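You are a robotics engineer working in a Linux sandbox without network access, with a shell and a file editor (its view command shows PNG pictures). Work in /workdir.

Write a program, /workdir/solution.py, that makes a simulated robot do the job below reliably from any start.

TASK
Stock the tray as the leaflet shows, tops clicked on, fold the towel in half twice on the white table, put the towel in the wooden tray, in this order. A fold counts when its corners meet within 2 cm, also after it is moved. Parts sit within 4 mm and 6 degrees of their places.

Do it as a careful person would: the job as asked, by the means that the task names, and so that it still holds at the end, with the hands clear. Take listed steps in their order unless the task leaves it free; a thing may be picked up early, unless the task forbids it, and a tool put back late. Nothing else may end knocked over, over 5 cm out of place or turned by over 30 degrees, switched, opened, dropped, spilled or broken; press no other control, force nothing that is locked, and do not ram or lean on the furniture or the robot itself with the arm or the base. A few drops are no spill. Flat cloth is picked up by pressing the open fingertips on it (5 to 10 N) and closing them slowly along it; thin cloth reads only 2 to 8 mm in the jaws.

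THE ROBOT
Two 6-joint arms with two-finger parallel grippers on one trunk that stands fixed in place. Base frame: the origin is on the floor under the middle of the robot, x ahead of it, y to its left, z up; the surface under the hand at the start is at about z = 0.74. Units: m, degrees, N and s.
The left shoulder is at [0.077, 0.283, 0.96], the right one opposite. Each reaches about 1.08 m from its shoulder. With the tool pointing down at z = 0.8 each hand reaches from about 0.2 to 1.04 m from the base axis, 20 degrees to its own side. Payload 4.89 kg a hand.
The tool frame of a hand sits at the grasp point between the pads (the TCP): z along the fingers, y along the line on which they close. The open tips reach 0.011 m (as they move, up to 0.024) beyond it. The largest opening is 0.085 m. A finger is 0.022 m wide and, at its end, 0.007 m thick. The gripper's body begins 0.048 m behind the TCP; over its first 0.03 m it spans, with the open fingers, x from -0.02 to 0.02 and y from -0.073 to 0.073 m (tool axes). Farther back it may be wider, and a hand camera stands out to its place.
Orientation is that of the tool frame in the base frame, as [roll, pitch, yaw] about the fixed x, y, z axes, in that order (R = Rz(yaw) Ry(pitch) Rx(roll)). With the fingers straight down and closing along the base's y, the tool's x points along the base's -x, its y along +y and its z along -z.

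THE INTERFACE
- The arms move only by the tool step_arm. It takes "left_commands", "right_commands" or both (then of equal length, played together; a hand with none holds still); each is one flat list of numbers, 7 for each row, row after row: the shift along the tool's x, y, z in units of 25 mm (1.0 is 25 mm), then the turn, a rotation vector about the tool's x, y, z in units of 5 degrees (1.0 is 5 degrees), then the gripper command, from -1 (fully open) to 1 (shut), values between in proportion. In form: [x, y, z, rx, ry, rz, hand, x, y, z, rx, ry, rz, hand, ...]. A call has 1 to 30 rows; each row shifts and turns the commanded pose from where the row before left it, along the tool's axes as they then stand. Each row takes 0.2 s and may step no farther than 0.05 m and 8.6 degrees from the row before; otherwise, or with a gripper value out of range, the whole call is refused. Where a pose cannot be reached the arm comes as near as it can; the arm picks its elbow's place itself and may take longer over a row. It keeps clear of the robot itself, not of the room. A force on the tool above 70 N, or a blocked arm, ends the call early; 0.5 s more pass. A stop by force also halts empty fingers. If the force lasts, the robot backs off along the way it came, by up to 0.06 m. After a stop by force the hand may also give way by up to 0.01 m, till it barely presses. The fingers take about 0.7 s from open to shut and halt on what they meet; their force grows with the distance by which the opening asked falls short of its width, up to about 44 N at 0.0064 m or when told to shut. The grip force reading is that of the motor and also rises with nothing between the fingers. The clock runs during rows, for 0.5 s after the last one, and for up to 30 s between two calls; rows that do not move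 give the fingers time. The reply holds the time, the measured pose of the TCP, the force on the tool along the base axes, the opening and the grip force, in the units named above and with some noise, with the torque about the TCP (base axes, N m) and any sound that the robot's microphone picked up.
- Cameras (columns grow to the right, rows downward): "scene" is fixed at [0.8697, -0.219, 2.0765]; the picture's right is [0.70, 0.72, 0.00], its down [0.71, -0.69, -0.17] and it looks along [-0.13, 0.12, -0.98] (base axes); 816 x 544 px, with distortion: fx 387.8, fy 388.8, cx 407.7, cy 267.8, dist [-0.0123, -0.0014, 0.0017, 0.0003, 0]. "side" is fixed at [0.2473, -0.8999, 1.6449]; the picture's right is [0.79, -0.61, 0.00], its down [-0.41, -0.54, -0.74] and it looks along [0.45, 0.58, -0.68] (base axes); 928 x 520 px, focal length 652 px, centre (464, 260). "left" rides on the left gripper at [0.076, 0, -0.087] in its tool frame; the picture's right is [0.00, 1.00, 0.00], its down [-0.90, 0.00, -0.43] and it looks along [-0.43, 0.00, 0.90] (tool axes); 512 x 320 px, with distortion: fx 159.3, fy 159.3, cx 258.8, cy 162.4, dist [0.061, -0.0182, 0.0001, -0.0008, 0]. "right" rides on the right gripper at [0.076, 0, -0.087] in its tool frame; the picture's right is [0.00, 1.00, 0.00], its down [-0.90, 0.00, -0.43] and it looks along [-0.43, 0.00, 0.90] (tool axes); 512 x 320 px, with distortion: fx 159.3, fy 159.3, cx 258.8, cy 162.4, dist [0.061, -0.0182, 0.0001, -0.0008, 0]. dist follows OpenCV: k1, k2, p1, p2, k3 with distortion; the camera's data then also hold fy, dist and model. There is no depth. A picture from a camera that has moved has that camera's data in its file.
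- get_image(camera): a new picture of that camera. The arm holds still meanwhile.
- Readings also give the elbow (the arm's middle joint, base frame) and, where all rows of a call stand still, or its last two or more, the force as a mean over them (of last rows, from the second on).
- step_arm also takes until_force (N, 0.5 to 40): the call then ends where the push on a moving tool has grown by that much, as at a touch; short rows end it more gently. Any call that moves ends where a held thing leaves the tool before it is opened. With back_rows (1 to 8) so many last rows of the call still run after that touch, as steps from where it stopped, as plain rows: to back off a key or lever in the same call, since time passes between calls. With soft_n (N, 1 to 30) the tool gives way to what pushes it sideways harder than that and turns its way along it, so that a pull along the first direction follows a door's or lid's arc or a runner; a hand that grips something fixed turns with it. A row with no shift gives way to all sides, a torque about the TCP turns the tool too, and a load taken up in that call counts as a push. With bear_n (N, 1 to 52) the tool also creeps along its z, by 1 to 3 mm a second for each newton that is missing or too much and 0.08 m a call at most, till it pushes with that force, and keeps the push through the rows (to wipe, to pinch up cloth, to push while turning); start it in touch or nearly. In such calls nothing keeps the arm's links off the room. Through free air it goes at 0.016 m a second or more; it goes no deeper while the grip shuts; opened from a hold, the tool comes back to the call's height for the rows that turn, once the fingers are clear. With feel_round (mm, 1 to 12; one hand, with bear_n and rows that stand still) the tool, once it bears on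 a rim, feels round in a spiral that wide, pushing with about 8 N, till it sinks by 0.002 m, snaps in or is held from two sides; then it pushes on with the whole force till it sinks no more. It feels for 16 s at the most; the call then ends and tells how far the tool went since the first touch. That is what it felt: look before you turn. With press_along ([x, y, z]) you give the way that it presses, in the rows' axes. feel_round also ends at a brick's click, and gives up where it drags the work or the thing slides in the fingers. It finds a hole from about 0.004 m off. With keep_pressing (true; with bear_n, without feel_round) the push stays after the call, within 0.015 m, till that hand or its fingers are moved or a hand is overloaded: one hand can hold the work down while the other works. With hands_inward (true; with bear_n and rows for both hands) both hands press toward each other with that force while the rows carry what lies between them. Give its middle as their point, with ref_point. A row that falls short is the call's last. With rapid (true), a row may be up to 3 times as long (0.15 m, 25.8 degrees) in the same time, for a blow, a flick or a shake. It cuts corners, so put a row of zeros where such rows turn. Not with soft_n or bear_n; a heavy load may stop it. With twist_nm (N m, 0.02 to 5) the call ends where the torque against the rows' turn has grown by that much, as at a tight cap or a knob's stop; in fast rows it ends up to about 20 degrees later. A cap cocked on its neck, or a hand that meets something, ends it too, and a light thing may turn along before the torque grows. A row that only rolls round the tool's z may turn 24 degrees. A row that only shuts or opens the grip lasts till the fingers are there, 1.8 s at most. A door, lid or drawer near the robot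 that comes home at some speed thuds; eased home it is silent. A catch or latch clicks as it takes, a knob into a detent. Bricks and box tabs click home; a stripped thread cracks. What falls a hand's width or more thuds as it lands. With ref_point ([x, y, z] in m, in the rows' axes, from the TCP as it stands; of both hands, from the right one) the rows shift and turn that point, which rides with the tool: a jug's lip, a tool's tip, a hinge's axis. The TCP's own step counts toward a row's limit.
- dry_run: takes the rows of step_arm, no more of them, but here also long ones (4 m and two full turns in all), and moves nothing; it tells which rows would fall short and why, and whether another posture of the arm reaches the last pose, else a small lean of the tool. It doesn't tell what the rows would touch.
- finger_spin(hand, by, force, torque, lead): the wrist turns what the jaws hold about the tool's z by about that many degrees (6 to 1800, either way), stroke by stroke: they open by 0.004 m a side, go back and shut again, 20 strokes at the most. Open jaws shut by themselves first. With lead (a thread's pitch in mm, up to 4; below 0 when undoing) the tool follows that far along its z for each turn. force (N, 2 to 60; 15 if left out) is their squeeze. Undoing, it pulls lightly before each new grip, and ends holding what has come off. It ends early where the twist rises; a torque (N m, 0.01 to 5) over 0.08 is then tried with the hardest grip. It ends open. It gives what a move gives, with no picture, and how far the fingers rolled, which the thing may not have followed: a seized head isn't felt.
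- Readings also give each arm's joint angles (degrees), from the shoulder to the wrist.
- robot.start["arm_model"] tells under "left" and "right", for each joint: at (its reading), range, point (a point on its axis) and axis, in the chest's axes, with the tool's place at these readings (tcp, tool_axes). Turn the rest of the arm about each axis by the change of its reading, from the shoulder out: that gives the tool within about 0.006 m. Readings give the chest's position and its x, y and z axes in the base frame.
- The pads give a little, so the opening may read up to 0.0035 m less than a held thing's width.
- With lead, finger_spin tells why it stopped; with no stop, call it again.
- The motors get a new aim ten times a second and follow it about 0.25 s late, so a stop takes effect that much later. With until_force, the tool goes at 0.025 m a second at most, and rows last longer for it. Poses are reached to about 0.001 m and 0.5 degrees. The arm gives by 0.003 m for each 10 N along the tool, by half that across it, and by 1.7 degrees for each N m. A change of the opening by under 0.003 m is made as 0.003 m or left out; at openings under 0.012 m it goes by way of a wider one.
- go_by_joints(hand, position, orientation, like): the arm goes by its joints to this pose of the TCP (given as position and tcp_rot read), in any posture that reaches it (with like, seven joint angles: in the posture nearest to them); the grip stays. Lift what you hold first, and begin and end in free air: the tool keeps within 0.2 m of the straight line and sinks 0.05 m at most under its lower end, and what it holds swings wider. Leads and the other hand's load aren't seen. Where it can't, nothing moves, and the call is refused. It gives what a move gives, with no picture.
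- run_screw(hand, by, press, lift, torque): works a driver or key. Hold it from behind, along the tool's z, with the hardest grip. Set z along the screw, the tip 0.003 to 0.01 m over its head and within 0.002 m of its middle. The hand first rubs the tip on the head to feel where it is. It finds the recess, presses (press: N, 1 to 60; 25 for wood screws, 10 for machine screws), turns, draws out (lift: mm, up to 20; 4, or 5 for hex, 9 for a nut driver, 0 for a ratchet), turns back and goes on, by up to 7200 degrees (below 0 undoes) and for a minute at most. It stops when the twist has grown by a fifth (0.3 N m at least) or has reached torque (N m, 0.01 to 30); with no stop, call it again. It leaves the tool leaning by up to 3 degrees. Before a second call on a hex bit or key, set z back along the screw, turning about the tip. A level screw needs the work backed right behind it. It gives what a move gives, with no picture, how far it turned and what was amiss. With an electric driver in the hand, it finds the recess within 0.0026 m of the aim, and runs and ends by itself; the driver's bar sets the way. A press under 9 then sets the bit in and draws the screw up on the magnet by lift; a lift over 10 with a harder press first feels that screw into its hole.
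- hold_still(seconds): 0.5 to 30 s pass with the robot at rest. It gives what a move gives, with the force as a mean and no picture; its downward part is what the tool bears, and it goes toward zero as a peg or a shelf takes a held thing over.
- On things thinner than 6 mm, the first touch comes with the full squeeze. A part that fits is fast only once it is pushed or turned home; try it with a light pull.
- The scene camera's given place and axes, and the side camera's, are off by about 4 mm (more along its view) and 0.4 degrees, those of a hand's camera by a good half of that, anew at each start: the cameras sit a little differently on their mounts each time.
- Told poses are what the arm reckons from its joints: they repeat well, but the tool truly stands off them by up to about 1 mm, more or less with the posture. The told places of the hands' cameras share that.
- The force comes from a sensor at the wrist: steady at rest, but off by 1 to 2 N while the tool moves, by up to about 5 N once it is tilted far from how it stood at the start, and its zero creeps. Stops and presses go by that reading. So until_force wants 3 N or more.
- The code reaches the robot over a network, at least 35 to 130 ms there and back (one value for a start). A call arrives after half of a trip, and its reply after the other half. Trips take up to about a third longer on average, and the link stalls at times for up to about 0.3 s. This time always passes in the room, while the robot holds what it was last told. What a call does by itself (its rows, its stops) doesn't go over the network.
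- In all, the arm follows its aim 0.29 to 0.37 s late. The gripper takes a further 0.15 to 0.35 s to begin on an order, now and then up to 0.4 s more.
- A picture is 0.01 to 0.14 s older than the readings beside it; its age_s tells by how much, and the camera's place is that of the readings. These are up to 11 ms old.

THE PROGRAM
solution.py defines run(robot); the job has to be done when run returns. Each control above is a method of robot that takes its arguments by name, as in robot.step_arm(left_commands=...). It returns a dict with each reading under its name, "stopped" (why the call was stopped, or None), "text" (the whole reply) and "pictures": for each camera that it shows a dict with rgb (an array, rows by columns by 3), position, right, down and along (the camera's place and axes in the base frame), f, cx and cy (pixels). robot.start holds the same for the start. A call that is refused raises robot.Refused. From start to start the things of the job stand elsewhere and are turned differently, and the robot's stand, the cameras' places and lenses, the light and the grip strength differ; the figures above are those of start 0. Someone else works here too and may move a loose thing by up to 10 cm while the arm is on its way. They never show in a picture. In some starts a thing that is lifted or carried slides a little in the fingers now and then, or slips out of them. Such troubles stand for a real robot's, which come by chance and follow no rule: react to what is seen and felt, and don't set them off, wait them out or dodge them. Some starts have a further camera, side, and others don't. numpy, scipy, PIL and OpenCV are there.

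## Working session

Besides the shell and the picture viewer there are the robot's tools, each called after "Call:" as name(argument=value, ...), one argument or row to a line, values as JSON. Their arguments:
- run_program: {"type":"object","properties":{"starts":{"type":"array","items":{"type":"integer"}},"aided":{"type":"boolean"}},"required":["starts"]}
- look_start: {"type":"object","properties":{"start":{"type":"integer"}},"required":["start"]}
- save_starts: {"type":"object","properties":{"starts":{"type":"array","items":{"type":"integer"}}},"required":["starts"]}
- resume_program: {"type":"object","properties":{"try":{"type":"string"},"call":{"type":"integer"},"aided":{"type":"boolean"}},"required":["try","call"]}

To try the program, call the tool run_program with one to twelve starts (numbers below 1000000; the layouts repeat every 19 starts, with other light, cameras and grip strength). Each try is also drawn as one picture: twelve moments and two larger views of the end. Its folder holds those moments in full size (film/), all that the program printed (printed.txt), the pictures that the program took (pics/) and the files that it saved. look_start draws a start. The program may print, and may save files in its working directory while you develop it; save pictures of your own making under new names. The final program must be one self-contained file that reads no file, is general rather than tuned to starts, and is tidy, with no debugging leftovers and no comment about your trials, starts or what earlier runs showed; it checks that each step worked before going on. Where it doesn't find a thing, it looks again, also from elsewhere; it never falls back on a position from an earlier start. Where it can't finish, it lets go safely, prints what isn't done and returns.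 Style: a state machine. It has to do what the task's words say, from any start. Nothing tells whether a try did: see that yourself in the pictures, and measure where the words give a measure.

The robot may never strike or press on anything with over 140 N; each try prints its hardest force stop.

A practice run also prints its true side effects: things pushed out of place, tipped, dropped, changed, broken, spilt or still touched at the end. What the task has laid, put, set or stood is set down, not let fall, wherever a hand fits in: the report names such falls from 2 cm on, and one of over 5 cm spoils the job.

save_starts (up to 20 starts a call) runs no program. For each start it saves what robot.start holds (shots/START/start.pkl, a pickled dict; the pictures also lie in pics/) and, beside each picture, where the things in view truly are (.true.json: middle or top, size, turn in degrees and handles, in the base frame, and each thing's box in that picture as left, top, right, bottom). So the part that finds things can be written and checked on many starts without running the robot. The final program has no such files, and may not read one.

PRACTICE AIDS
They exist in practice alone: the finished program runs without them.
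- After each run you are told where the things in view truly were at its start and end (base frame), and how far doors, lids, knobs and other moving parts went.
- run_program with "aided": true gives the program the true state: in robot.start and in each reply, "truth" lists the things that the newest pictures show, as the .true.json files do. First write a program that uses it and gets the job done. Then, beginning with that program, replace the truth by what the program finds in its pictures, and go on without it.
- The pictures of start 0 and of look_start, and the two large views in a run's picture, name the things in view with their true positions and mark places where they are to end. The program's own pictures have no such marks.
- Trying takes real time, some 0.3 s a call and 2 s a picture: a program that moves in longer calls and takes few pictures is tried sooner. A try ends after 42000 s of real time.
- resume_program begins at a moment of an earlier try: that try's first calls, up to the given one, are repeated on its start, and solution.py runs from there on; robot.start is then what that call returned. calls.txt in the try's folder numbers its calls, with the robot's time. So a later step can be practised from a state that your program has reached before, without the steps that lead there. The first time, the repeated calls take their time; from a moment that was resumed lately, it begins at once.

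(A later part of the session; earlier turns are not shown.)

```bash
cd /workdir && cat dev/src/f_stock.py dev/src/g_cloth.py dev/src/z_main.py dev/hooks.py dev/build.py
```

```text
# ---------------------------------------------------------------- stocking the tray

STEPS = [("oil", 0), ("vinegar", 1), ("pourer", 0), ("pourer", 1), ("salt", 2), ("pepper", 3), ("top", 2), ("top", 3)]
BEARERS = ["oil", "vinegar", "salt", "pepper"]
SEAT = {"pourer": 0.09, "top": 0.051}
SURVEY = [(-0.2, 0.46), (-0.02, 0.46), (0.13, 0.42), (0.13, 0.22), (-0.02, 0.2), (-0.2, 0.2), (-0.17, -0.08)]


class Stocker(Worker):
    """The states that stock the tray. Each state is a method that returns the next one."""

    def __init__(self, robot):
        super().__init__(robot)
        self.steps, self.part, self.wrong = list(STEPS), None, []

    def overview(self):
        self.rig.move({hand: [PARKED[hand]] for hand in HANDS}, openings=dict.fromkeys(HANDS, OPEN))
        for camera in ["scene", "scene"] + ["side"] * ("side" in self.rig.robot.start["pictures"]):
            view = self.view(camera)
            clear, table = find_table(view)
            found = [find_block(view, table, TRAY, range(-30, 31, 3)), find_block(view, table, HOLDER, range(-90, 90, 10)),
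                     find_leaflet(view, table)]
            if clear > 0.3 and min(score for score, _ in found) > 0.4:
                self.room = Room(table, *(place for _, place in found))
                return self.calibrate
        raise Trouble("the table, the tray, the holder or the leaflet is not to be seen")

    def calibrate(self):
        """Finds the tray exactly, and with it how each camera sits on its mount."""
        room, scene = self.room, self.view("scene")
        wells = (room.well(1, 0) + room.well(2, 0)) / 2
        rights = [self.safe("right", wells + offset, tool(yaw, pitch)) for offset, yaw, pitch in (
            ([-0.02, 0, 0.89], 0, 0), ([-0.05, 0, 0.88], 0, 35), ([-0.04, 0.02, 0.9], -80, 0), ([-0.04, -0.02, 0.9], 80, 0))]
        views = {hand: [] for hand in HANDS}
        for k, offset in enumerate(SURVEY):
            goals = {"left": self.safe("left", at(room.table + offset, 0.96)), "right": rights[k] if k < 4 else PARKED["right"]}
            self.travel(OPEN, **goals)
            for hand in HANDS[:2 if k < 4 else 1]:
                views[hand].append(self.view(hand))
        first, shifts = views["right"][0], square(0.03, 0.0015)
        room.tray[:2] += shifts[first.agreement(tray_outline(room.tray, first), shifts).argmax(), :2]
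        x, share = fit_outline(views["right"], tray_outline, np.r_[room.tray, np.zeros(6)], np.r_[0.01, 0.01, 2, MOUNT_SPREAD],
                               (7, 5, 3, 2, 2), mounted=True)
        if share < 0.6:
            raise Trouble("the tray's wells are not clearly seen")
        room.table, room.tray, self.mount["right"] = room.table + x[:2] - room.tray[:2], x[:3], x[3:]
        x, _ = fit_outline(views["left"], lambda x, view: joined(table_outline(x), tray_outline(room.tray, view)),
                           np.r_[room.table, np.zeros(6)], np.r_[0.01, 0.01, MOUNT_SPREAD], (9, 6, 4, 2.5, 2), mounted=True)
        room.table, self.mount["left"] = x[:2], x[2:]
        self.mount["scene"], _ = fit_outline([scene], lambda x, view: joined(table_outline(room.table), tray_outline(room.tray, view)),
                                             np.zeros(6), 2 * MOUNT_SPREAD, (7, 5, 3, 2), mounted=True)
        room.holder, room.leaflet = find_block(scene, room.table, HOLDER, range(-90, 90, 5))[1], find_leaflet(scene, room.table)[1]
        return self.inventory(views["left"] + views["right"][:1])

    def survey(self):
        """Looks over the whole table anew."""
        views = []
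        for k, offset in enumerate(SURVEY):
            self.travel(OPEN, left=self.safe("left", at(self.room.table + offset, 0.96)))
            views.append(self.view("left"))
        return self.inventory(views)

    def inventory(self, views):
        """Lists the towel and the parts that are still to be stocked; a doubtful one gets a close look."""
        room = self.room
        chart = Chart(room.table - TABLE / 2, room.table + TABLE / 2, 0.002)
        free = room.fixed_gap(chart.points(TABLE_Z + 0.01).reshape(-1, 3)).reshape(chart.xy.shape[:2]) > 0.002
        cloth = towel_mask(chart, views, TABLE_Z + 0.02)
        depth = cv2.distanceTransform(np.uint8(cloth), cv2.DIST_L2, 3)[::8, ::8] * chart.step
        room.towel = np.c_[chart.xy[::8, ::8][depth > 0], np.full(np.count_nonzero(depth), 0.012), TABLE_Z + np.minimum(0.035 + depth[depth > 0], 0.07)]
        room.loose, spare = [], {}
        for name in KINDS:
            allowed = free.copy()
            for part in room.loose:
                allowed &= ~chart.near(part.middle(), 0.033 if name != "pourer" else 0.027)
            spare[name] = candidates(name, chart, views, allowed) if any(step[0] == name for step in self.steps) else []
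            room.loose += [spare[name].pop(0) for step in self.steps if step[0] == name and spare[name]]
        doubtful = [part for part in room.loose if part.score < part.kind.sure + 0.08]
        while doubtful:
            part = doubtful.pop(0)
            if not self.examine("left", part, self.rig.pose("left")[1]):
                room.loose.remove(part)
                room.loose += spare[part.name][:1]
                doubtful += spare[part.name][:1]
                del spare[part.name][:1]
        return self.choose

    def choose(self):
        if not self.steps:
            return self.stocked
        found = [part for part in self.room.loose if part.name == self.steps[0][0]]
        if not found:
            raise Trouble(f"no {self.steps[0][0]} is to be seen")
        self.part = min(found, key=lambda part: part.foot[1])
        return self.pick if self.part.foot[1] < self.room.table[1] + 0.2 and self.final_grasp(self.part) else self.fetch

    def plain_grasp(self, hand, part, pitches, like):
        """A grasp across the part's widest place, with as little lean as may be."""
        kind, lying = part.kind, not part.upright
        yaws = bearing(part.axes[:, 2]) + np.array([0, 180]) if lying else np.arange(0, 360, 15)
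        point = part.point(0.0165) if lying else part.foot
        poses = [(abs(pitch), pinching(point, TABLE_Z + kind.tips, yaw, pitch, kind.width)) for yaw in yaws for pitch in pitches]
        return self.room.grasp(hand, part, [(cost + 0.1 * angle_between(pose[1], like), pose) for cost, pose in poses], kind.width + 0.018)

    def final_grasp(self, part):
        """The grasp with which the right hand can fit the part; None if there is none."""
        if part.upright:
            return self.plain_grasp("right", part, [0], tool(70))
        return self.room.grasp("right", part, [(0, pinching(part.point(0.035), TABLE_Z + 0.0015, bearing(part.axes[:, 2]), -45, 0.006))], 0.024)

    def seize(self, hand, plan, opening, width):
        """Looks at the chosen part once more and takes it by the grasp that plan gives."""
        part = self.part
        pose = plan(part)
        if not self.examine(hand, part, tool(azimuth(hand, part.foot)) if pose is None else pose[1], max(opening, 0.06)):
            raise Trouble(f"the {part.name} is not where it was")
        pose = plan(part)
        if pose is None:
            raise Trouble(f"the {hand} hand has no room to take the {part.name}")
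        self.take(hand, part, pose, opening, width)

    def fetch(self):
        """The left hand takes a part that the right one can't."""
        like, width = tool(azimuth("left", self.part.foot)), self.part.kind.width
        self.seize("left", lambda part: self.plain_grasp("left", part, (0, 12, -12, 25, -25, 38, 50), like), width + 0.018, width)
        return self.hand_over

    def hand_over(self):
        self.part = self.set_down("left")
        return self.pick

    def set_down(self, hand):
        """Sets the held part down in a free place, turned as the right hand needs it, and returns it."""
        room, (p, R) = self.room, self.taken[hand]
        part = self.held[hand].moved(ORIGIN, (p, R))
        spots = Chart(room.table + [-0.28, -0.13], room.table + [-0.04, 0.3], 0.02).points(TABLE_Z + 0.012).reshape(-1, 3)
        free = np.minimum(room.fixed_gap(spots), post_gap(spots, np.vstack([room.towel] + [q.posts() for q in room.loose])))
        for spot in spots[np.argsort(0.1 * spots[:, 1] + 0.05 * spots[:, 0] - np.minimum(free, 0.08))][:40]:
            for T in (turn(UP, a) for a in sorted(range(-165, 181, 15), key=abs)):
                pose = at(spot, 0) + T @ (p - at(part.middle(), 0)), T @ R
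                there = part.moved((p, R), pose)
                if room.clearance(hand, [raised(pose, 0.012), raised(pose, 0.12)], hand_spheres(part.kind.width + 0.016)) > 0.012 \
                        and (there.upright or abs(bearing(there.axes[:, 2])) < 80) and self.final_grasp(there):
                    self.travel(**{hand: raised(pose, 0.02)})
                    self.in_hand(hand)
                    self.lower(hand, pose)
                    there = self.let_go(hand)
                    there.foot[2] = part.foot[2]
                    room.loose.append(there)
                    return there
        raise Trouble("no free place to set a part down")

    def recover(self):
        """Frees the hands before the table is looked over again."""
        for hand in HANDS:
            if self.held[hand] and self.rig.width(hand) > 0.003:
                self.set_down(hand)
            self.held[hand] = None
        return self.survey

    def pick(self):
        width = self.part.kind.width if self.part.upright else 0.007
        self.seize("right", self.final_grasp, width + 0.018, width)
        return self.fit

    def fitting(self, foot):
        """The right hand's pose that stands the held part on this point."""
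        held = self.held["right"]
        pitch = np.degrees(np.arctan2(-held.axes[0, 2], -held.axes[2, 2]))
        R = tool(self.room.tray[2] + (0 if abs(pitch) > 25 else 90), pitch)
        return foot - R @ held.foot, R

    def fit(self):
        """Puts the held part in its well or on its bearer."""
        rig, room, (name, well) = self.rig, self.room, self.steps[0]
        foot = room.placed[BEARERS[well]].point(SEAT[name]) if name in SEAT else room.well(well)
        hover = {"pourer": 0.03, "top": 0.028}.get(name, 0.036)
        self.travel(right=raised(self.fitting(foot), hover))
        self.in_hand("right")
        pose = self.fitting(foot)
        rig.go("right", raised(pose, hover - 0.012), pace=0.2, rest=1)
        self.lower("right", pose)
        if name in SEAT:
            clicks = rig.clicks
            for force in (20, 35, 50):
                rig.press("right", force, 2.4)
                rig.shift("right", 0 * UP)
                if rig.clicks > clicks:
                    break
        part = self.let_go("right")
        room.placed[name + str(well) if name in SEAT else name] = Part(name, foot, np.eye(3))
        return self.check

    def check(self):
        name, well = self.steps[0]
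        if name != "pourer":
            self.examine("right", self.room.placed[name + str(well) if name in SEAT else name], tool(90), 0.06)
        self.steps.pop(0)
        return self.choose


# ---------------------------------------------------------------- seeing the towel

LONG, SHORT, CHECK = 0.44, 0.293, 0.0493
LONG_MARGINS, SHORT_MARGINS = (0.0075, 0.039), (0.015, 0.0305)     # from an edge to the first stripe along it
PATTERNS = [(a, b)[::order] for a in LONG_MARGINS for b in SHORT_MARGINS for order in (1, -1)]


def redness(colours):
    """0 off the towel's stripes, about 0.5 on them and 1 where they cross."""
    excess = (colours[..., 0] - colours[..., 1]) / (colours[..., :2].sum(-1) + 0.03)
    return np.float32(tints(colours)["towel"] * np.interp(excess, [0.04, 0.15, 0.55], [0, 0.5, 1]))


def largest(mask, link):
    """The largest patch of a mask, its pieces linked over the kernel link."""
    count, labels, stats, _ = cv2.connectedComponentsWithStats(cv2.dilate(np.uint8(mask), link))
    return mask & (labels == 1 + stats[1:, cv2.CC_STAT_AREA].argmax()) if count > 1 else mask


def edge_ways(outward):
    """The ways out over the two edges of a corner that points toward this bearing."""
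    return np.array([heading(outward + a)[:2] for a in (-45, 45)])


@dataclass
class Corner:
    point: np.ndarray
    pattern: tuple      # the margins at the edges to the right and to the left of the way in which it points
    flaw: float         # the area (mm2) on which the stripes are not as on a flat corner

    @property
    def neat(self):
        return self.flaw < 70


class Cloth:
    """The towel as a view sees it lying round a point."""

    def __init__(self, view, point, reach=0.2):
        self.chart, self.z = Chart(point - reach, point + reach, 0.001), point[2]
        colours, self.seen = self.chart.draw(view, self.z)
        self.red = redness(colours) * self.seen
        stripes = largest(cv2.morphologyEx(np.uint8(self.red > 0.22), cv2.MORPH_OPEN, self.chart.disc(0.002)) > 0, self.chart.disc(0.004))
        _, _, stats, middles = cv2.connectedComponentsWithStats(np.uint8(stripes & (self.red > 0.72)))
        self.crossings = self.chart.low + middles[1:][stats[1:, cv2.CC_STAT_AREA] > 70, ::-1] * self.chart.step
        self.points = self.chart.xy[stripes]
        if len(self.crossings) < 3:
            raise Trouble("the towel is not where it should be")

    def extreme(self, outward):
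        """The red point that stands out farthest toward this bearing."""
        return at(self.points[np.argsort(self.points @ heading(outward)[:2])[-12:]].mean(0), self.z)

    def outline(self, outward):
        """The corner of all that is red, for cloth that lies about square to the table."""
        near = self.points[np.linalg.norm(self.points - self.extreme(outward)[:2], axis=1) < 0.065]
        signs = np.sign(heading(outward)[:2])
        return at(np.sort(near * signs, axis=0)[-10:].mean(0) * signs, self.z)

    def crossing(self, near):
        return self.crossings[np.linalg.norm(self.crossings - near, axis=1).argmin()]

    def fit(self, crossing, outward, pattern, border):
        """The corner of this pattern beyond a crossing. border: the width that is to be bare round it."""
        ways = edge_ways(outward)
        steps = np.array([crossing - self.crossing(crossing - CHECK * way) for way in ways]) / CHECK
        if np.linalg.norm(steps - ways, axis=1).max() > 0.5:
            return Corner(self.extreme(outward), pattern, np.inf)
        point = crossing + pattern @ unit(steps)
        inside = np.stack(np.meshgrid(*[np.arange(-border, a + CHECK + 0.008, 0.001) for a in pattern]), -1)
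        off = np.abs((inside - pattern + CHECK / 2) % CHECK - CHECK / 2).min(-1)
        places = crossing + (pattern - inside) @ steps
        red, seen = self.chart.read(self.red, places) > 0.25, self.chart.read(self.seen, places) > 0.5
        wrong = np.where(red, (off > 0.0115) | (inside.min(-1) < -0.003), (off < 0.005) & (inside.min(-1) > 0.003) & seen)
        return Corner(at(point, self.z), pattern, np.count_nonzero(wrong))

    def corner(self, outward):
        """The corner of a single layer that points toward this bearing."""
        crossing = self.crossings[(self.crossings @ heading(outward)[:2]).argmax()]
        best = min((self.fit(crossing, outward, pattern, 0.02) for pattern in PATTERNS), key=lambda corner: corner.flaw)
        return best if best.neat else Corner(self.extreme(180 + (outward - 180) * 2 / 3), best.pattern, best.flaw)

    def uppermost(self, outward, near, pattern):
        """The corner of the uppermost layer, which has this pattern and lies near that point."""
        return self.fit(self.crossing(near[:2] - pattern @ edge_ways(outward)), outward, pattern, 0.0)

    def flattened(self, outward, near, pattern):
        """Where a corner that is held up near that point would lie flat, told from a crossing well inside it."""
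        inner = near[:2] - (np.array(pattern) + CHECK) @ edge_ways(outward)
        return near + at(self.crossing(inner) - inner, 0)


def hanging(view, top):
    """The rays to the stripes of the cloth that hangs from top, and where they pass its plumb line; None if it is not seen."""
    red = cv2.morphologyEx(np.uint8((redness(view.rgb / view.white) > 0.1) * view.free), cv2.MORPH_OPEN, np.ones((2, 2)))
    rays, ahead = view.rays(np.dstack(np.indices(red.shape, float)[::-1])), at(top - view.position, 0)
    points = view.position + rays * (ahead @ ahead / np.maximum(rays @ ahead, 1e-6))[..., None]
    cloth = largest((red > 0) & (np.linalg.norm((points - top)[..., :2], axis=-1) < 0.13) & (points[..., 2] > top[2] - 0.55), np.ones((25, 25)))
    return points[cloth] if np.count_nonzero(cloth) > 100 else None


def lowest_end(views, top):
    """Where the stripes of the cloth that hangs from top end, and how wide each view sees it just above."""
    rows, ends, widths = list(0.05 * np.c_[np.eye(2), top[:2]]), [], []
    for view in views:
        points = hanging(view, top)
        if points is None:
            return None, []
        end = points[np.argsort(points[:, 2])[:15]].mean(0)
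        across = unit(np.cross(UP, end - view.position))
        rows.append([*across[:2], across @ end])
        ends.append(end)
        widths.append(np.ptp(points[points[:, 2] < end[2] + 0.03] @ across))
    xy = np.linalg.lstsq(np.array(rows)[:, :2], np.array(rows)[:, 2], rcond=None)[0]
    heights = [v.position[2] + (end - v.position)[2] * apart(xy, v.position) / apart(end, v.position) for v, end in zip(views, ends)]
    return at(xy, np.median(heights)), widths


class Job(Folder):
    def run(self):
        state, troubles = self.overview, 0
        while state:
            try:
                state = state()
            except Trouble as trouble:
                print(trouble)
                troubles += 1
                state = None if troubles > 5 else self.recover if self.steps else self.regroup


def run(robot):
    Job(robot).run()


# ======== development hooks
import time as _time, pickle as _pickle, functools as _ft, os as _os, traceback as _tb
_LOG = open('log.txt', 'w'); _T0 = _time.time(); _J = []; _N = [0]
def log(*a):
    print(f'[{_time.time()-_T0:.0f}|{_J[0].rig.reply["time"] if _J else 0:.0f}|c{_N[0]}]', *a, file=_LOG, flush=True)
def _mm(v): return np.round(np.array(v) * 1000, 1).tolist()
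class _Robot:
    def __init__(s, r): s.r = r; s.start = r.start; s.truth = r.start.get('truth'); s.n = 0
    def __getattr__(s, k):
        f = getattr(s.r, k)
        def g(**kw):
            r = f(**kw); _N[0] += 1
            if k == 'get_image':
                s.truth = r.get('truth'); s.n += 1
                return r
            extra = [l[:170] for l in r['text'].split('\n') if not l.startswith(('left_', 'right_', 'chest', 'time')) and 'joints allow' not in l and 'as was asked' not in l]
            opts = {a: b for a, b in kw.items() if 'commands' not in a and a != 'press_along'}
            hs = [h for h in HANDS if h + '_commands' in kw] or HANDS
            log('   ', k, len(kw.get(hs[0] + '_commands', [])) // 7, opts or '', *[f"{h[0].upper()} {_mm(r[h+'_position'])} F{r[h+'_contact_force']} w{r[h+'_width']*1000:.1f}" for h in hs], extra or '')
            return r
        return g
    Refused = property(lambda s: s.r.Refused)
def _wrap(cls, name, after=None):
    f = getattr(cls, name)
    @_ft.wraps(f)
    def g(self, *a, **k):
        if after is None: log('STATE', name, getattr(self, 'steps', [])[:1])
        try: r = f(self, *a, **k)
        except Trouble as t:
            log('TROUBLE in', name, t); raise
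        if after: after(self, r, *a, **k)
        return r
    setattr(cls, name, g)
_TN = {'oil': 'oil cruet', 'vinegar': 'vinegar cruet', 'salt': 'salt shaker', 'pepper': 'pepper shaker', 'top': 'shaker top', 'pourer': 'pourer'}
def _err(self, part):
    T = [t for t in (self.rig.robot.truth or []) if t['name'] == _TN[part.name] and 'centre' in t]
    if not T: return ''
    c = part.point(part.kind.shape.height / 2); t = min(T, key=lambda t: np.linalg.norm(c - t['centre']))
    return f"err {_mm(c - t['centre'])} tilt {t['tilt']}"
def _save_view(self, v, camera):
    k = self.rig.robot.n
    st = dict(v.__dict__); st['rgb'] = v.rgb.astype(np.uint8); st['free'] = v.free > 0; del st['slopes']
    st.update(camera=camera, poses={h: self.rig.pose(h) for h in HANDS}, widths={h: self.rig.width(h) for h in HANDS}, truth=self.rig.robot.truth)
    _os.makedirs('views', exist_ok=True); _pickle.dump(st, open(f'views/{k:03d}.pkl', 'wb')); log('    view', k, camera)
_wrap(Worker, 'view', _save_view)
_wrap(Worker, 'examine', lambda s, r, hand, part, *a, **k: log('  examine', hand, part.name, r, _mm(part.foot), f'dir {bearing(part.axes[:,2]):.0f} score {part.score:.2f}', _err(s, part)))
_wrap(Worker, 'in_hand', lambda s, r, hand: log('  in_hand', r.name, 'd', _mm(r.foot - s.held[hand].foot), f'tilt {np.degrees(np.arcsin(np.cross(s.held[hand].axes[:,2], r.axes[:,2])[1])):.1f} score {r.score:.2f}', 'held', _err(s, s.held[hand].moved(ORIGIN, s.rig.pose(hand))), 'seen', _err(s, r.moved(ORIGIN, s.rig.pose(hand)))))
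_wrap(Worker, 'lower', lambda s, r, *a, **k: log('  lower', _mm(r)))
_wrap(Stocker, 'inventory', lambda s, r, views: log('  inventory', [(p.name, _mm(p.foot[:2]), round(float(p.score), 2)) for p in s.room.loose], 'tray', np.round(s.room.tray, 4), 'table', np.round(s.room.table, 4), {k: _mm(m) for k, m in s.mount.items()}))
for _n in STATES: _wrap(Job, _n)
def _dump(job, name):
    room = dict(job.room.__dict__); room['loose'] = [p.__dict__ for p in room['loose']]; room['placed'] = {k: p.__dict__ for k, p in room['placed'].items()}
    _pickle.dump(dict(room=room, mount=job.mount, steps=job.steps, opening=job.rig.opening), open(name, 'wb'))
def _load(job, name):
    d = _pickle.load(open(name, 'rb')); job.room = Room(None, None, None, None); job.room.__dict__.update(d['room'])
    job.room.loose = [Part(**p) for p in job.room.loose]; job.room.placed = {k: Part(**p) for k, p in job.room.placed.items()}
    job.mount, job.steps, job.rig.opening = d['mount'], d['steps'], d['opening']
_choose = Job.choose
def _choose2(self):
    _dump(self, f'state_{_N[0]}.pkl'); return _choose(self)
_choose2.__name__ = 'choose'; Job.choose = _choose2
def run(robot):
    job = Job(_Robot(robot)); _J.append(job)
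    try: job.run()
    except Exception:
        log(_tb.format_exc()); print(_tb.format_exc()[-300:])
import glob,sys,re
src=''.join(open(f).read() for f in sorted(glob.glob('/workdir/dev/src/*.py')))
open('/workdir/dev/core.py','w').write(src)
if 'final' not in sys.argv:
    states=sorted(set(re.findall(r'(?:return|else|=) self\.(\w+)(?=\n| if |,)',src))&set(re.findall(r'def (\w+)\(self\):',src)))
    src+=f'\nSTATES={states}\n'+open('/workdir/dev/hooks.py').read()
    for f in sys.argv[1:]: src+=open(f).read()
    print(states)
open('/workdir/solution.py','w').write(src)
```

```bash
cd /workdir && cat dev/src/h_towel.py
```

```text
# ---------------------------------------------------------------- handling the towel

AHEAD, LEFT = np.eye(3)[:2]
OUTWARD = {"left": 135, "right": 225}
HANG_Z, DIP, OVERHANG = 1.53, 50, 0.016


def level_grip(swing, camera):
    """Fingers ahead, swung to the left by swing, one over the other; camera: 1 if it is on their left, else -1."""
    return turn(UP, swing) @ np.c_[camera * LEFT, camera * UP, AHEAD]


EDGE_GRIPS = {"left": level_grip(20, -1), "right": level_grip(0, 1)}
PAGE_GRIPS = {"right": level_grip(8, 1)}
CARRY_GRIPS = {"left": level_grip(-25, 1), "right": level_grip(25, -1)}


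def tipped(point, R, opening=0.0):
    """The pose in which the tip of the lower finger is at the point."""
    return point + R[:, 1] * np.sign(R[2, 1]) * opening / 2 - R[:, 2] * tip_reach(opening), R


def reaching(hand, point, swing, back=0.0, pitch=77):
    """The pose with nearly level fingers that stands back from a point."""
    R = tool(azimuth(hand, point) + (swing - 10) * SIDE[hand], pitch)
    return point - back * R[:, 2], R


class ClothWorker(Stocker):
    """The moves that the towel needs. They are made in the free lane between the tray and the holder."""

    def __init__(self, robot):
        super().__init__(robot)
        self.grips, self.lines = {}, {}

    def spot(self, ahead, across=0.0, height=0.0):
        """A point given from the middle of the lane at the table's front edge."""
        room = self.room
        middle = room.tray[1] + TRAY[1] / 2 + LONG / 2 + 0.053
        return np.array([room.table[0] - TABLE[0] / 2 + ahead, middle + across, TABLE_Z + height])

    def holds(self, hand):
        return self.rig.opening[hand] == 0 and self.rig.width(hand) > 0.0007

    def tip(self, hand):
        p, R = self.rig.pose(hand)
        return p + R[:, 2] * tip_reach(0)

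    def both(self, *stages, **options):
        """Moves the hands together through stages, each a pose for every moving hand."""
        return self.rig.move({hand: [stage[hand] for stage in stages] for hand in stages[0]}, **options)

    def carry(self, *stages, **options):
        stopped = self.both(*stages, **options)
        if stopped or not all(self.holds(hand) for hand in stages[0]):
            raise Trouble(f"the towel got away on its way ({stopped})")

    def lifted(self, hands, z):
        return {hand: raised(self.rig.pose(hand), max(z - self.rig.pose(hand)[0][2], 0)) for hand in hands}

    def cloths(self, points, reach=0.2):
        """Looks straight down on the towel round a point with each hand."""
        self.both(self.lifted(points, 0.86), {hand: leaning(hand, at(p + CAMERA[0] * AHEAD, 0.94), 0) for hand, p in points.items()}, rest=1)
        return {hand: Cloth(self.view(hand), p, reach) for hand, p in points.items()}

    def pinch(self, hand, point, yaw, opening, top):
        """Presses the open fingertips on cloth that lies no higher than top, and closes them along it."""
        rig = self.rig
        p, R = leaning(hand, at(point, TABLE_Z + 0.08), yaw)
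        pose = at(point, TABLE_Z + 0.011 * abs(R[2, 0]) + opening / 2 * abs(R[2, 1])) - R[:, 2] * tip_reach(opening), R
        self.both(self.lifted([hand], 0.86), {hand: raised(pose, top + 0.04)}, {hand: raised(pose, top)}, openings={hand: opening}, rest=1)
        rig.go(hand, raised(pose, -0.004), pace=0.08, until_force=4)
        rig.play({hand: [rig.pose(hand)] * 11}, {hand: np.r_[opening, np.linspace(opening, 0, 8), 0, 0]}, bear_n=7, press_along=(-R[2]).tolist())
        return self.holds(hand)

    def press_on(self, points):
        """Sets shut fingertips on the cloth at these points."""
        poses = {hand: tipped(p, turn(AHEAD, -12 * SIDE[hand]) @ tool()) for hand, p in points.items()}
        self.both(self.lifted(points, 0.83), *({hand: raised(pose, z) for hand, pose in poses.items()} for z in (0.05, 0.012)),
                  openings=dict.fromkeys(points, 0.0), rest=1)
        self.both({hand: raised(pose, -0.01) for hand, pose in poses.items()}, pace=0.06, until_force=3)
        self.rig.play({hand: [self.rig.pose(hand)] * 5 for hand in points}, bear_n=4)

    def slide(self, points, goals):
        """Slides the towel so that its near corners go from points to goals."""
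        self.press_on({hand: p + [0.055, -0.035 * SIDE[hand], 0] for hand, p in points.items()})
        self.both({hand: (self.rig.pose(hand)[0] + at(goals[hand] - p, 0), self.rig.pose(hand)[1]) for hand, p in points.items()},
                  pace=0.25, bear_n=4, rest=1)

    def bring_out(self, points, goals, find):
        """Slides the near corners over the table's edge. Returns where find(cloth, hand) then sees them."""
        for _ in range(4):
            self.slide(points, goals)
            points = {hand: find(cloth, hand) for hand, cloth in self.cloths(goals).items()}
            if all((np.abs(p - goals[hand])[:2] < [0.004, 0.015]).all() for hand, p in points.items()):
                return points
        raise Trouble("the towel does not slide to the table's edge")

    def stage(self, ahead, height, dip, opening=0.0):
        """The poses with the lower fingertips at this place, each hand on its line and with its grip."""
        return {hand: tipped(self.spot(ahead, 0, height) * [1, 0, 1] + self.lines[hand] * LEFT, turn(LEFT, dip) @ grip, opening)
                for hand, grip in self.grips.items()}

    def scoop(self, grips, lines):
        """Takes cloth that stands over the table's edge by its faces, from below. Returns whether each hand has it."""
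        rig, self.grips, self.lines = self.rig, grips, lines
        face = -0.003 - max(0.011 * abs(np.cos(np.radians(DIP)) * grip[0, 0]) for grip in grips.values())
        self.both(self.lifted(grips, 0.86), self.stage(-0.04, 0.07, DIP + 10, OPEN), self.stage(-0.04, 0.0, DIP, OPEN),
                  openings=dict.fromkeys(grips, OPEN), rest=1)
        self.both(self.stage(-0.036, -0.033, DIP, OPEN), self.stage(face - 0.008, -0.033, DIP, OPEN), pace=0.3)
        if self.both(self.stage(face, -0.033, DIP, OPEN), pace=0.05, until_force=4):
            face -= 0.006
            self.both(self.stage(face, -0.033, DIP, OPEN))
        self.both(self.stage(face, 0.009, DIP, OPEN), self.stage(0.005, 0.011, DIP, OPEN), pace=0.15)
        widths = np.r_[np.linspace(OPEN, 0, 8)[1:], 0, 0]
        rig.play({hand: [self.stage(0.005, 0.011, DIP, w)[hand] for w in widths] for hand in grips}, dict.fromkeys(grips, widths))
        return all(self.holds(hand) for hand in grips)

    def let_slide(self, hands, away):
        """Raises the upper fingers and draws the lower ones from under the cloth."""
        rig, widths = self.rig, np.array([0.01, 0.02, 0.03, 0.03])
        rig.play({hand: [tipped(self.tip(hand), rig.pose(hand)[1], w) for w in (0, *widths[:-1])] for hand in hands}, dict.fromkeys(hands, widths))
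        self.both({hand: (rig.pose(hand)[0] + away, rig.pose(hand)[1]) for hand in hands}, pace=0.25)

    def stretch(self, most):
        """Draws the hands apart till the cloth between them is just straight. Returns how far apart they are then."""
        rig = self.rig

        def spread(gap):
            more = (gap - apart(self.tip("left"), self.tip("right"))) / 2
            return {hand: (rig.pose(hand)[0] + more * SIDE[hand] * LEFT, rig.pose(hand)[1]) for hand in HANDS}

        self.both(spread(most), pace=0.08, until_force=3)
        self.carry(spread(apart(self.tip("left"), self.tip("right")) - 0.004), pace=0.1)
        self.lines = {hand: self.tip(hand)[1] for hand in HANDS}
        return self.lines["left"] - self.lines["right"]

    def drape(self, hang, end, height, dip):
        """Lowers the hanging towel before the table's edge and draws it over the edge onto the top."""
        self.carry(self.stage(-0.035, hang + 0.06, 90), pace=0.4, rest=3)
        self.carry(self.stage(-0.035, hang - 0.08, 90), self.stage(0.07, hang - 0.12, 90), self.stage(hang - 0.07, height + 0.03, dip),
                   self.stage(end, height, dip), pace=0.33, rest=1)


def upright_grip(yaw):
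    """The grip that has the fingers down, with this yaw, when it is dipped by 90 degrees."""
    return turn(LEFT, -90) @ tool(yaw)


class Folder(ClothWorker):
    """The states that spread the towel, fold it and put it in the tray."""

    def __init__(self, robot):
        super().__init__(robot)
        self.holder, self.rounds, self.turns, self.folds = "left", 0, 0, 0
        self.corners, self.under = {}, {}

    def axis(self, z):
        return at([max(self.spot(0.14)[0], 0.7), self.spot(0, 0.03)[1]], z)

    def stocked(self):
        self.room.towel = np.zeros((0, 4))
        return self.gather

    def gather(self):
        """Pinches the towel up, wherever and however it lies."""
        room = self.room
        self.travel(OPEN, **{hand: self.safe(hand, self.spot(0.2, 0.22 * SIDE[hand] - 0.06, 0.3)) for hand in HANDS})
        chart = Chart(room.table - TABLE / 2, room.table + TABLE / 2, 0.004)
        mask = towel_mask(chart, [self.view(camera) for camera in (*HANDS, "scene")], TABLE_Z + 0.02)
        depth = cv2.distanceTransform(np.pad(np.uint8(mask), 1), cv2.DIST_L2, 3)[1:-1, 1:-1] * chart.step
        for level, xy in chart.peaks(depth, 12, 0.03):
            for hand in sorted(HANDS, key=lambda hand: -SIDE[hand] * (xy[1] - self.spot(0, -0.2)[1])):
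                yaw = azimuth(hand, xy)
                if level > 0.02 and room.clearance(hand, [leaning(hand, at(xy, TRAY_TOP + 0.035), yaw)], hand_spheres(0.05)) > 0.005:
                    self.travel(**{OTHER[hand]: PARKED[OTHER[hand]]})
                    if not self.pinch(hand, xy, yaw, 0.05, 0.06):
                        raise Trouble("the towel did not come up in the jaws")
                    self.holder, self.rounds = hand, 0
                    return self.hang
        raise Trouble("no place is seen at which the towel can be taken")

    def regroup(self):
        """Begins the spreading anew, from where a hand still holds the towel."""
        holders = [hand for hand in HANDS if self.holds(hand)]
        if len(holders) > 1:
            self.rig.grip(holders.pop(), 0.04)
        self.both(self.lifted(HANDS, 0.95), pace=0.5)
        self.holder, self.rounds, self.folds = (*holders, "left")[0], 0, 0
        return self.hang if holders else self.gather

    def hang(self):
        """Lets the towel hang from one hand, with the other ready before it."""
        holder, taker = self.holder, OTHER[self.holder]
        up = {hand: within(hand, pose) for hand, pose in self.lifted(HANDS, 1.1).items()}
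        self.both(up, {holder: leaning(holder, self.axis(HANG_Z)), taker: reaching(taker, self.axis(1.18), 30, 0.17)},
                  openings={taker: OPEN}, pace=0.6, rest=3)
        if not self.holds(holder):
            raise Trouble("the towel fell from the jaws")
        return self.take_tip

    def take_tip(self):
        """The free hand rises round the lowest end of the hanging towel, which is a corner, and takes it."""
        rig, holder, taker = self.rig, self.holder, OTHER[self.holder]
        top, swings = rig.pose(holder)[0], (30, 0, -30)
        self.rounds += 1
        if self.rounds > 9 or not self.holds(holder):
            raise Trouble("no corner of the towel could be taken")
        end, widths = lowest_end([self.view(taker)], top)
        views = []
        for swing in swings:
            rig.go(taker, reaching(taker, at(top, 1.3 if end is None else end[2] + 0.03), swing, 0.13), rest=2)
            views.append(self.view(taker))
        end, widths = lowest_end(views, top)
        if end is not None and apart(end, top) < 0.12:
            swing = swings[np.argmin(widths)]
            rig.go(taker, reaching(taker, end - 0.04 * UP, swing, 0.11, 90), reaching(taker, end - 0.04 * UP, swing, 0.004, 90), pace=0.7)
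            rig.go(taker, reaching(taker, end + 0.018 * UP, swing, 0.004, 90), pace=0.25, rest=1)
            rig.play({taker: [rig.pose(taker)] * 6}, {taker: [0.06, 0.04, 0.02, 0, 0, 0]})
            if self.holds(taker):
                return self.lay_diagonal if self.tip(holder)[2] - end[2] > 0.41 else self.swap
            rig.grip(taker, OPEN)
            rig.go(taker, reaching(taker, end - 0.03 * UP, swing, 0.11, 90), pace=0.7)
        yaw = azimuth(holder, top) + (0, 65, -65)[self.rounds % 3]
        self.both({holder: leaning(holder, top, yaw), taker: reaching(taker, self.axis(1.18), 30, 0.17)}, pace=0.6, rest=4)
        return self.take_tip

    def swap(self):
        """The hand that held the towel leaves it to the other one."""
        holder, taker = self.holder, OTHER[self.holder]
        self.carry({hand: leaning(hand, self.axis(1.2 if hand == holder else 1.32) + 0.09 * SIDE[hand] * LEFT) for hand in HANDS}, pace=0.6)
        self.rig.grip(holder, OPEN)
        self.holder = taker
        return self.hang

    def lay_diagonal(self):
        """Stretches the towel between two opposite corners and lays it down, the other two trailing."""
        self.grips = {hand: upright_grip(-50 * SIDE[hand]) for hand in HANDS}
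        self.lines = {hand: self.spot(0, 0.055 + 0.19 * SIDE[hand])[1] for hand in HANDS}
        self.carry(self.stage(0.1, 0.4, 90), pace=0.5, rest=1)
        if self.stretch(np.hypot(LONG, SHORT)) < 0.425:
            return self.swap
        self.drape(0.24, 0.29, 0.09, 90)
        return self.take_flap

    def take_flap(self):
        """One hand lets go and takes the trailing corner that shares a long edge with the other hand's."""
        rig, middle = self.rig, (self.tip("left") + self.tip("right")) / 2
        near = {hand: at(middle + [-0.2, 0.1 * SIDE[hand], 0], TABLE_Z + 0.002) for hand in HANDS}
        outward = {hand: 180 - 12 * SIDE[hand] for hand in HANDS}
        tips = {hand: Cloth(self.view(hand), near[hand], 0.1).extreme(outward[hand]) for hand in HANDS}
        hand = min(HANDS, key=lambda hand: tips[hand][0])
        self.carry(self.stage(0.32, 0.02, 90), pace=0.3)
        rig.grip(hand, 0.04, rows=2)
        for _ in range(2):
            cloth = self.cloths({hand: tips[hand]}, 0.1)[hand]
            corner, inward = cloth.corner(outward[hand]), -heading(outward[hand])
            point = corner.point + 0.035 * inward if corner.neat else cloth.extreme(outward[hand]) + 0.027 * inward
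            if self.pinch(hand, point, 78 * SIDE[hand], 0.038, 0.015):
                self.grips[hand] = upright_grip(50 * SIDE[hand])
                return self.spread
        raise Trouble("the towel's third corner did not come up in the jaws")

    def spread(self):
        """Lays the towel out from the two corners of a long edge."""
        self.lines = {hand: self.spot(0, 0.16 * SIDE[hand])[1] for hand in HANDS}
        self.carry(self.lifted(HANDS, 0.92), self.stage(0.1, 0.38, 90), pace=0.5, rest=1)
        if self.stretch(LONG) < 0.3:
            raise Trouble("the hands do not hold a long edge of the towel")
        self.drape(SHORT - 0.02, 0.29, 0.015, 100)
        self.let_slide(HANDS, [0.02, 0, 0.03])
        self.turns = 0
        return self.take_edge

    def take_edge(self):
        """Brings the near edge over the table's edge and takes its corners by their faces."""
        cloths = self.cloths({hand: self.spot(0.04, LONG / 2 * SIDE[hand], 0.001) for hand in HANDS})
        self.corners = corners = {hand: cloth.corner(OUTWARD[hand]) for hand, cloth in cloths.items()}
        gap = apart(*(corner.point for corner in corners.values()))
        self.turns += 1
        if gap < 0.3 or self.turns > 5:
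            raise Trouble("the towel does not come to lie flat")
        self.neat = all(corner.neat for corner in corners.values()) and abs(gap - LONG) < 0.012

        def find(cloth, hand):
            return cloth.outline(OUTWARD[hand]) if corners[hand].neat else cloth.extreme(180 - 30 * SIDE[hand])

        points = self.bring_out({hand: corner.point for hand, corner in corners.items()},
                                {hand: self.spot(-OVERHANG, gap / 2 * SIDE[hand] - 0.03, 0.001) for hand in HANDS}, find)
        if self.scoop(EDGE_GRIPS, {hand: p[1] - 0.02 * SIDE[hand] for hand, p in points.items()}):
            return self.lay_out
        self.let_slide(HANDS, -0.04 * AHEAD)
        return self.take_edge

    def lay_out(self):
        """Turns the towel over, which draws its other edge flat."""
        self.carry(self.stage(0.0, 0.1, 70), self.stage(0.02, 0.3, 90), pace=0.5)
        self.lines = {hand: y + self.spot(0)[1] - np.mean(list(self.lines.values())) for hand, y in self.lines.items()}
        self.carry(self.stage(0.0, SHORT + 0.04, 90), pace=0.4)
        self.stretch(LONG)
        self.drape(SHORT - 0.02, 0.285, 0.012, 100)
        return self.fold_over if self.neat else self.leave_flat

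    def leave_flat(self):
        self.carry(self.stage(0.285, 0.012, 110), pace=0.35)
        self.let_slide(HANDS, [0.025, 0, 0.025])
        return self.take_edge

    def fold_over(self):
        """The first fold: the held long edge is brought back onto the near one."""
        held = {}
        for hand in HANDS:
            near = at(self.tip(hand) + [0.033, 0.016 * SIDE[hand], 0], TABLE_Z + 0.001)
            held[hand] = Cloth(self.view(hand), near).flattened(45 * SIDE[hand], near, self.corners[hand].pattern[::-1]) - self.tip(hand)
        self.carry(self.stage(0.255, 0.07, 95), self.stage(0.17, 0.11, 90), pace=0.35, rest=2)
        lower = {hand: Cloth(self.view(hand), self.spot(0.025, LONG / 2 * SIDE[hand], 0.001)).corner(OUTWARD[hand]) for hand in HANDS}
        if not all(corner.neat for corner in lower.values()) or abs(apart(*(c.point for c in lower.values())) - LONG) > 0.014:
            self.carry(self.stage(0.255, 0.07, 95), pace=0.35)
            return self.leave_flat
        across = np.mean([lower[hand].point[1] - held[hand][1] - self.lines[hand] for hand in HANDS])
        self.lines = {hand: y + across for hand, y in self.lines.items()}
        ahead = {hand: lower[hand].point[0] + held[hand][0] - 0.007 - self.spot(0)[0] for hand in HANDS}
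        self.carry(*({hand: self.stage(ahead[hand] + more, height, dip)[hand] for hand in HANDS}
                     for more, height, dip in ((0.07, 0.1, 75), (0.02, 0.055, 60), (0.0, 0.014, DIP))), pace=0.3, rest=1)
        self.let_slide(HANDS, -0.045 * AHEAD)
        self.under = lower
        return self.check_fold

    def check_fold(self):
        cloths = self.cloths({hand: at(corner.point, TABLE_Z + 0.004) for hand, corner in self.under.items()})
        for hand, cloth in cloths.items():
            self.corners[hand] = cloth.uppermost(OUTWARD[hand], cloth.outline(OUTWARD[hand]), self.corners[hand].pattern)
            self.under[hand].point -= self.corners[hand].point
        if max(np.hypot(*corner.point[:2]) for corner in self.under.values()) > 0.014 or max(c.flaw for c in self.corners.values()) > 300:
            raise Trouble("the corners of the first fold do not meet")
        self.folds = 1
        return self.take_end

    def take_end(self):
        """Brings the folded towel's right end over the table's edge and takes both its corners."""
        under = self.under["right"].point
        points = {hand: corner.point for hand, corner in self.corners.items()}
        goals = {hand: at([self.spot(-OVERHANG - abs(self.under[hand].point[0]) / 2)[0], p[1]], p[2]) for hand, p in points.items()}
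        points = self.bring_out(points, goals, lambda cloth, hand: cloth.outline(OUTWARD[hand]))
        if not self.scoop(PAGE_GRIPS, {"right": points["right"][1] + 0.02 + abs(under[1]) / 2}):
            raise Trouble("the towel's end did not come into the jaws")
        push = max(self.spot(0.03)[0], 0.55) - points["right"][0]
        self.press_on({"left": points["left"] + [0.08, -0.035, 0]})
        self.both({hand: (self.rig.pose(hand)[0] + push * AHEAD, self.rig.pose(hand)[1]) for hand in HANDS}, pace=0.25, rest=1)
        self.corners["left"].point = points["left"] + push * AHEAD
        return self.turn_page

    def turn_page(self):
        """The second fold: the right end is turned over onto the left one."""
        cloth = self.cloths({"left": self.corners["left"].point})["left"]
        top = cloth.uppermost(OUTWARD["left"], cloth.outline(OUTWARD["left"]), self.corners["left"].pattern).point
        start, mirror = self.tip("right"), np.array([1, -1, 1])
        near = at(start + [-0.025, -0.018, 0], TABLE_Z + 0.004)
        held = Cloth(self.view("right"), near).flattened(OUTWARD["right"], near, self.corners["right"].pattern) - start
        end = at(top + self.under["left"].point / 2 - (held + self.under["right"].point / 2) * mirror, TABLE_Z + 0.018)
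        self.rig.go("left", PARKED["left"])
        stages = []
        for angle in np.linspace(0, 180, 13)[1:]:
            cosine, sine = np.cos(np.radians(angle)), np.sin(np.radians(angle))
            point = (start + end) / 2 + (start - end) / 2 * cosine + 0.425 * apart(start, end) * sine * UP
            stages.append({"right": tipped(point, turn(AHEAD, -angle) @ turn(LEFT, DIP * cosine) @ PAGE_GRIPS["right"])})
        self.carry(*stages, pace=0.5, rest=1)
        self.let_slide(["right"], -0.045 * AHEAD)
        self.stack = np.array([top, top + self.under["left"].point])
        return self.check_page

    def check_page(self):
        top = at(self.stack[0], TABLE_Z + 0.008)
        cloths = self.cloths({"left": top, "right": top - LONG / 2 * LEFT})
        self.points = {hand: cloth.outline(OUTWARD[hand]) for hand, cloth in cloths.items()}
        corner = cloths["left"].uppermost(OUTWARD["left"], self.points["left"], self.under["right"].pattern[::-1])
        self.stack = np.vstack([self.stack, corner.point, corner.point - self.under["right"].point * [1, -1, 1]])[:, :2]
        if max(apart(a, b) for a in self.stack for b in self.stack) > 0.018 or corner.flaw > 300:
            raise Trouble("the corners of the second fold do not meet")
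        self.folds = 2
        return self.take_folded

    def take_folded(self):
        """Brings the folded towel over the table's edge and takes all its layers."""
        spread, width = np.ptp(self.stack, axis=0), apart(*self.points.values())
        middle = max(self.spot(0, -0.13)[1], 0.0)
        goals = {hand: at([self.spot(-OVERHANG - spread[0] / 2)[0], middle + width / 2 * SIDE[hand]], p[2]) for hand, p in self.points.items()}
        self.points = self.bring_out(self.points, goals, lambda cloth, hand: cloth.outline(OUTWARD[hand]))
        if not self.scoop(CARRY_GRIPS, {"left": self.points["left"][1] - 0.02 - spread[1] / 2, "right": self.points["right"][1] + 0.03}):
            raise Trouble("the folded towel did not come into the jaws")
        return self.stow

    def stow(self):
        """Carries the towel to the tray and lays it in, its folded edge first."""
        goal = at(self.room.tray, TRAY_FLOOR) + turn(UP, self.room.tray[2]) @ COMPARTMENT
        hang, floor = SHORT / 2 - 0.027, TRAY_FLOOR - TABLE_Z
        far = goal[0] - self.spot(0)[0] + SHORT / 4 - 0.008
        self.carry(self.stage(0.02, 0.09, 60), self.stage(far - 0.04, 0.19, 75), pace=0.4)
        self.lines = {hand: y + goal[1] - np.mean([p[1] for p in self.points.values()]) for hand, y in self.lines.items()}
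        self.carry(self.stage(far - 0.04, 0.19, 75), self.stage(far, 0.17, 75), pace=0.4, rest=3)
        self.carry(*(self.stage(far - hang * np.cos(a), floor + 0.014 + hang * np.sin(a), DIP + 25 * np.sin(a)) for a in np.radians([90, 70, 50, 25, 0])),
                   pace=0.25, rest=1)
        self.let_slide(HANDS, [-0.032, 0, 0.014])
        self.points = {hand: at(goal + [-SHORT / 4, LONG / 4 * SIDE[hand], 0], TRAY_FLOOR + 0.008) for hand in HANDS}
        return self.check_tray

    def check_tray(self):
        self.both(self.lifted(HANDS, 0.9), pace=0.6)
        self.rig.go("left", PARKED["left"])
        cloth = self.cloths({"right": self.points["left"]})["right"]
        self.travel(OPEN, **PARKED)
```

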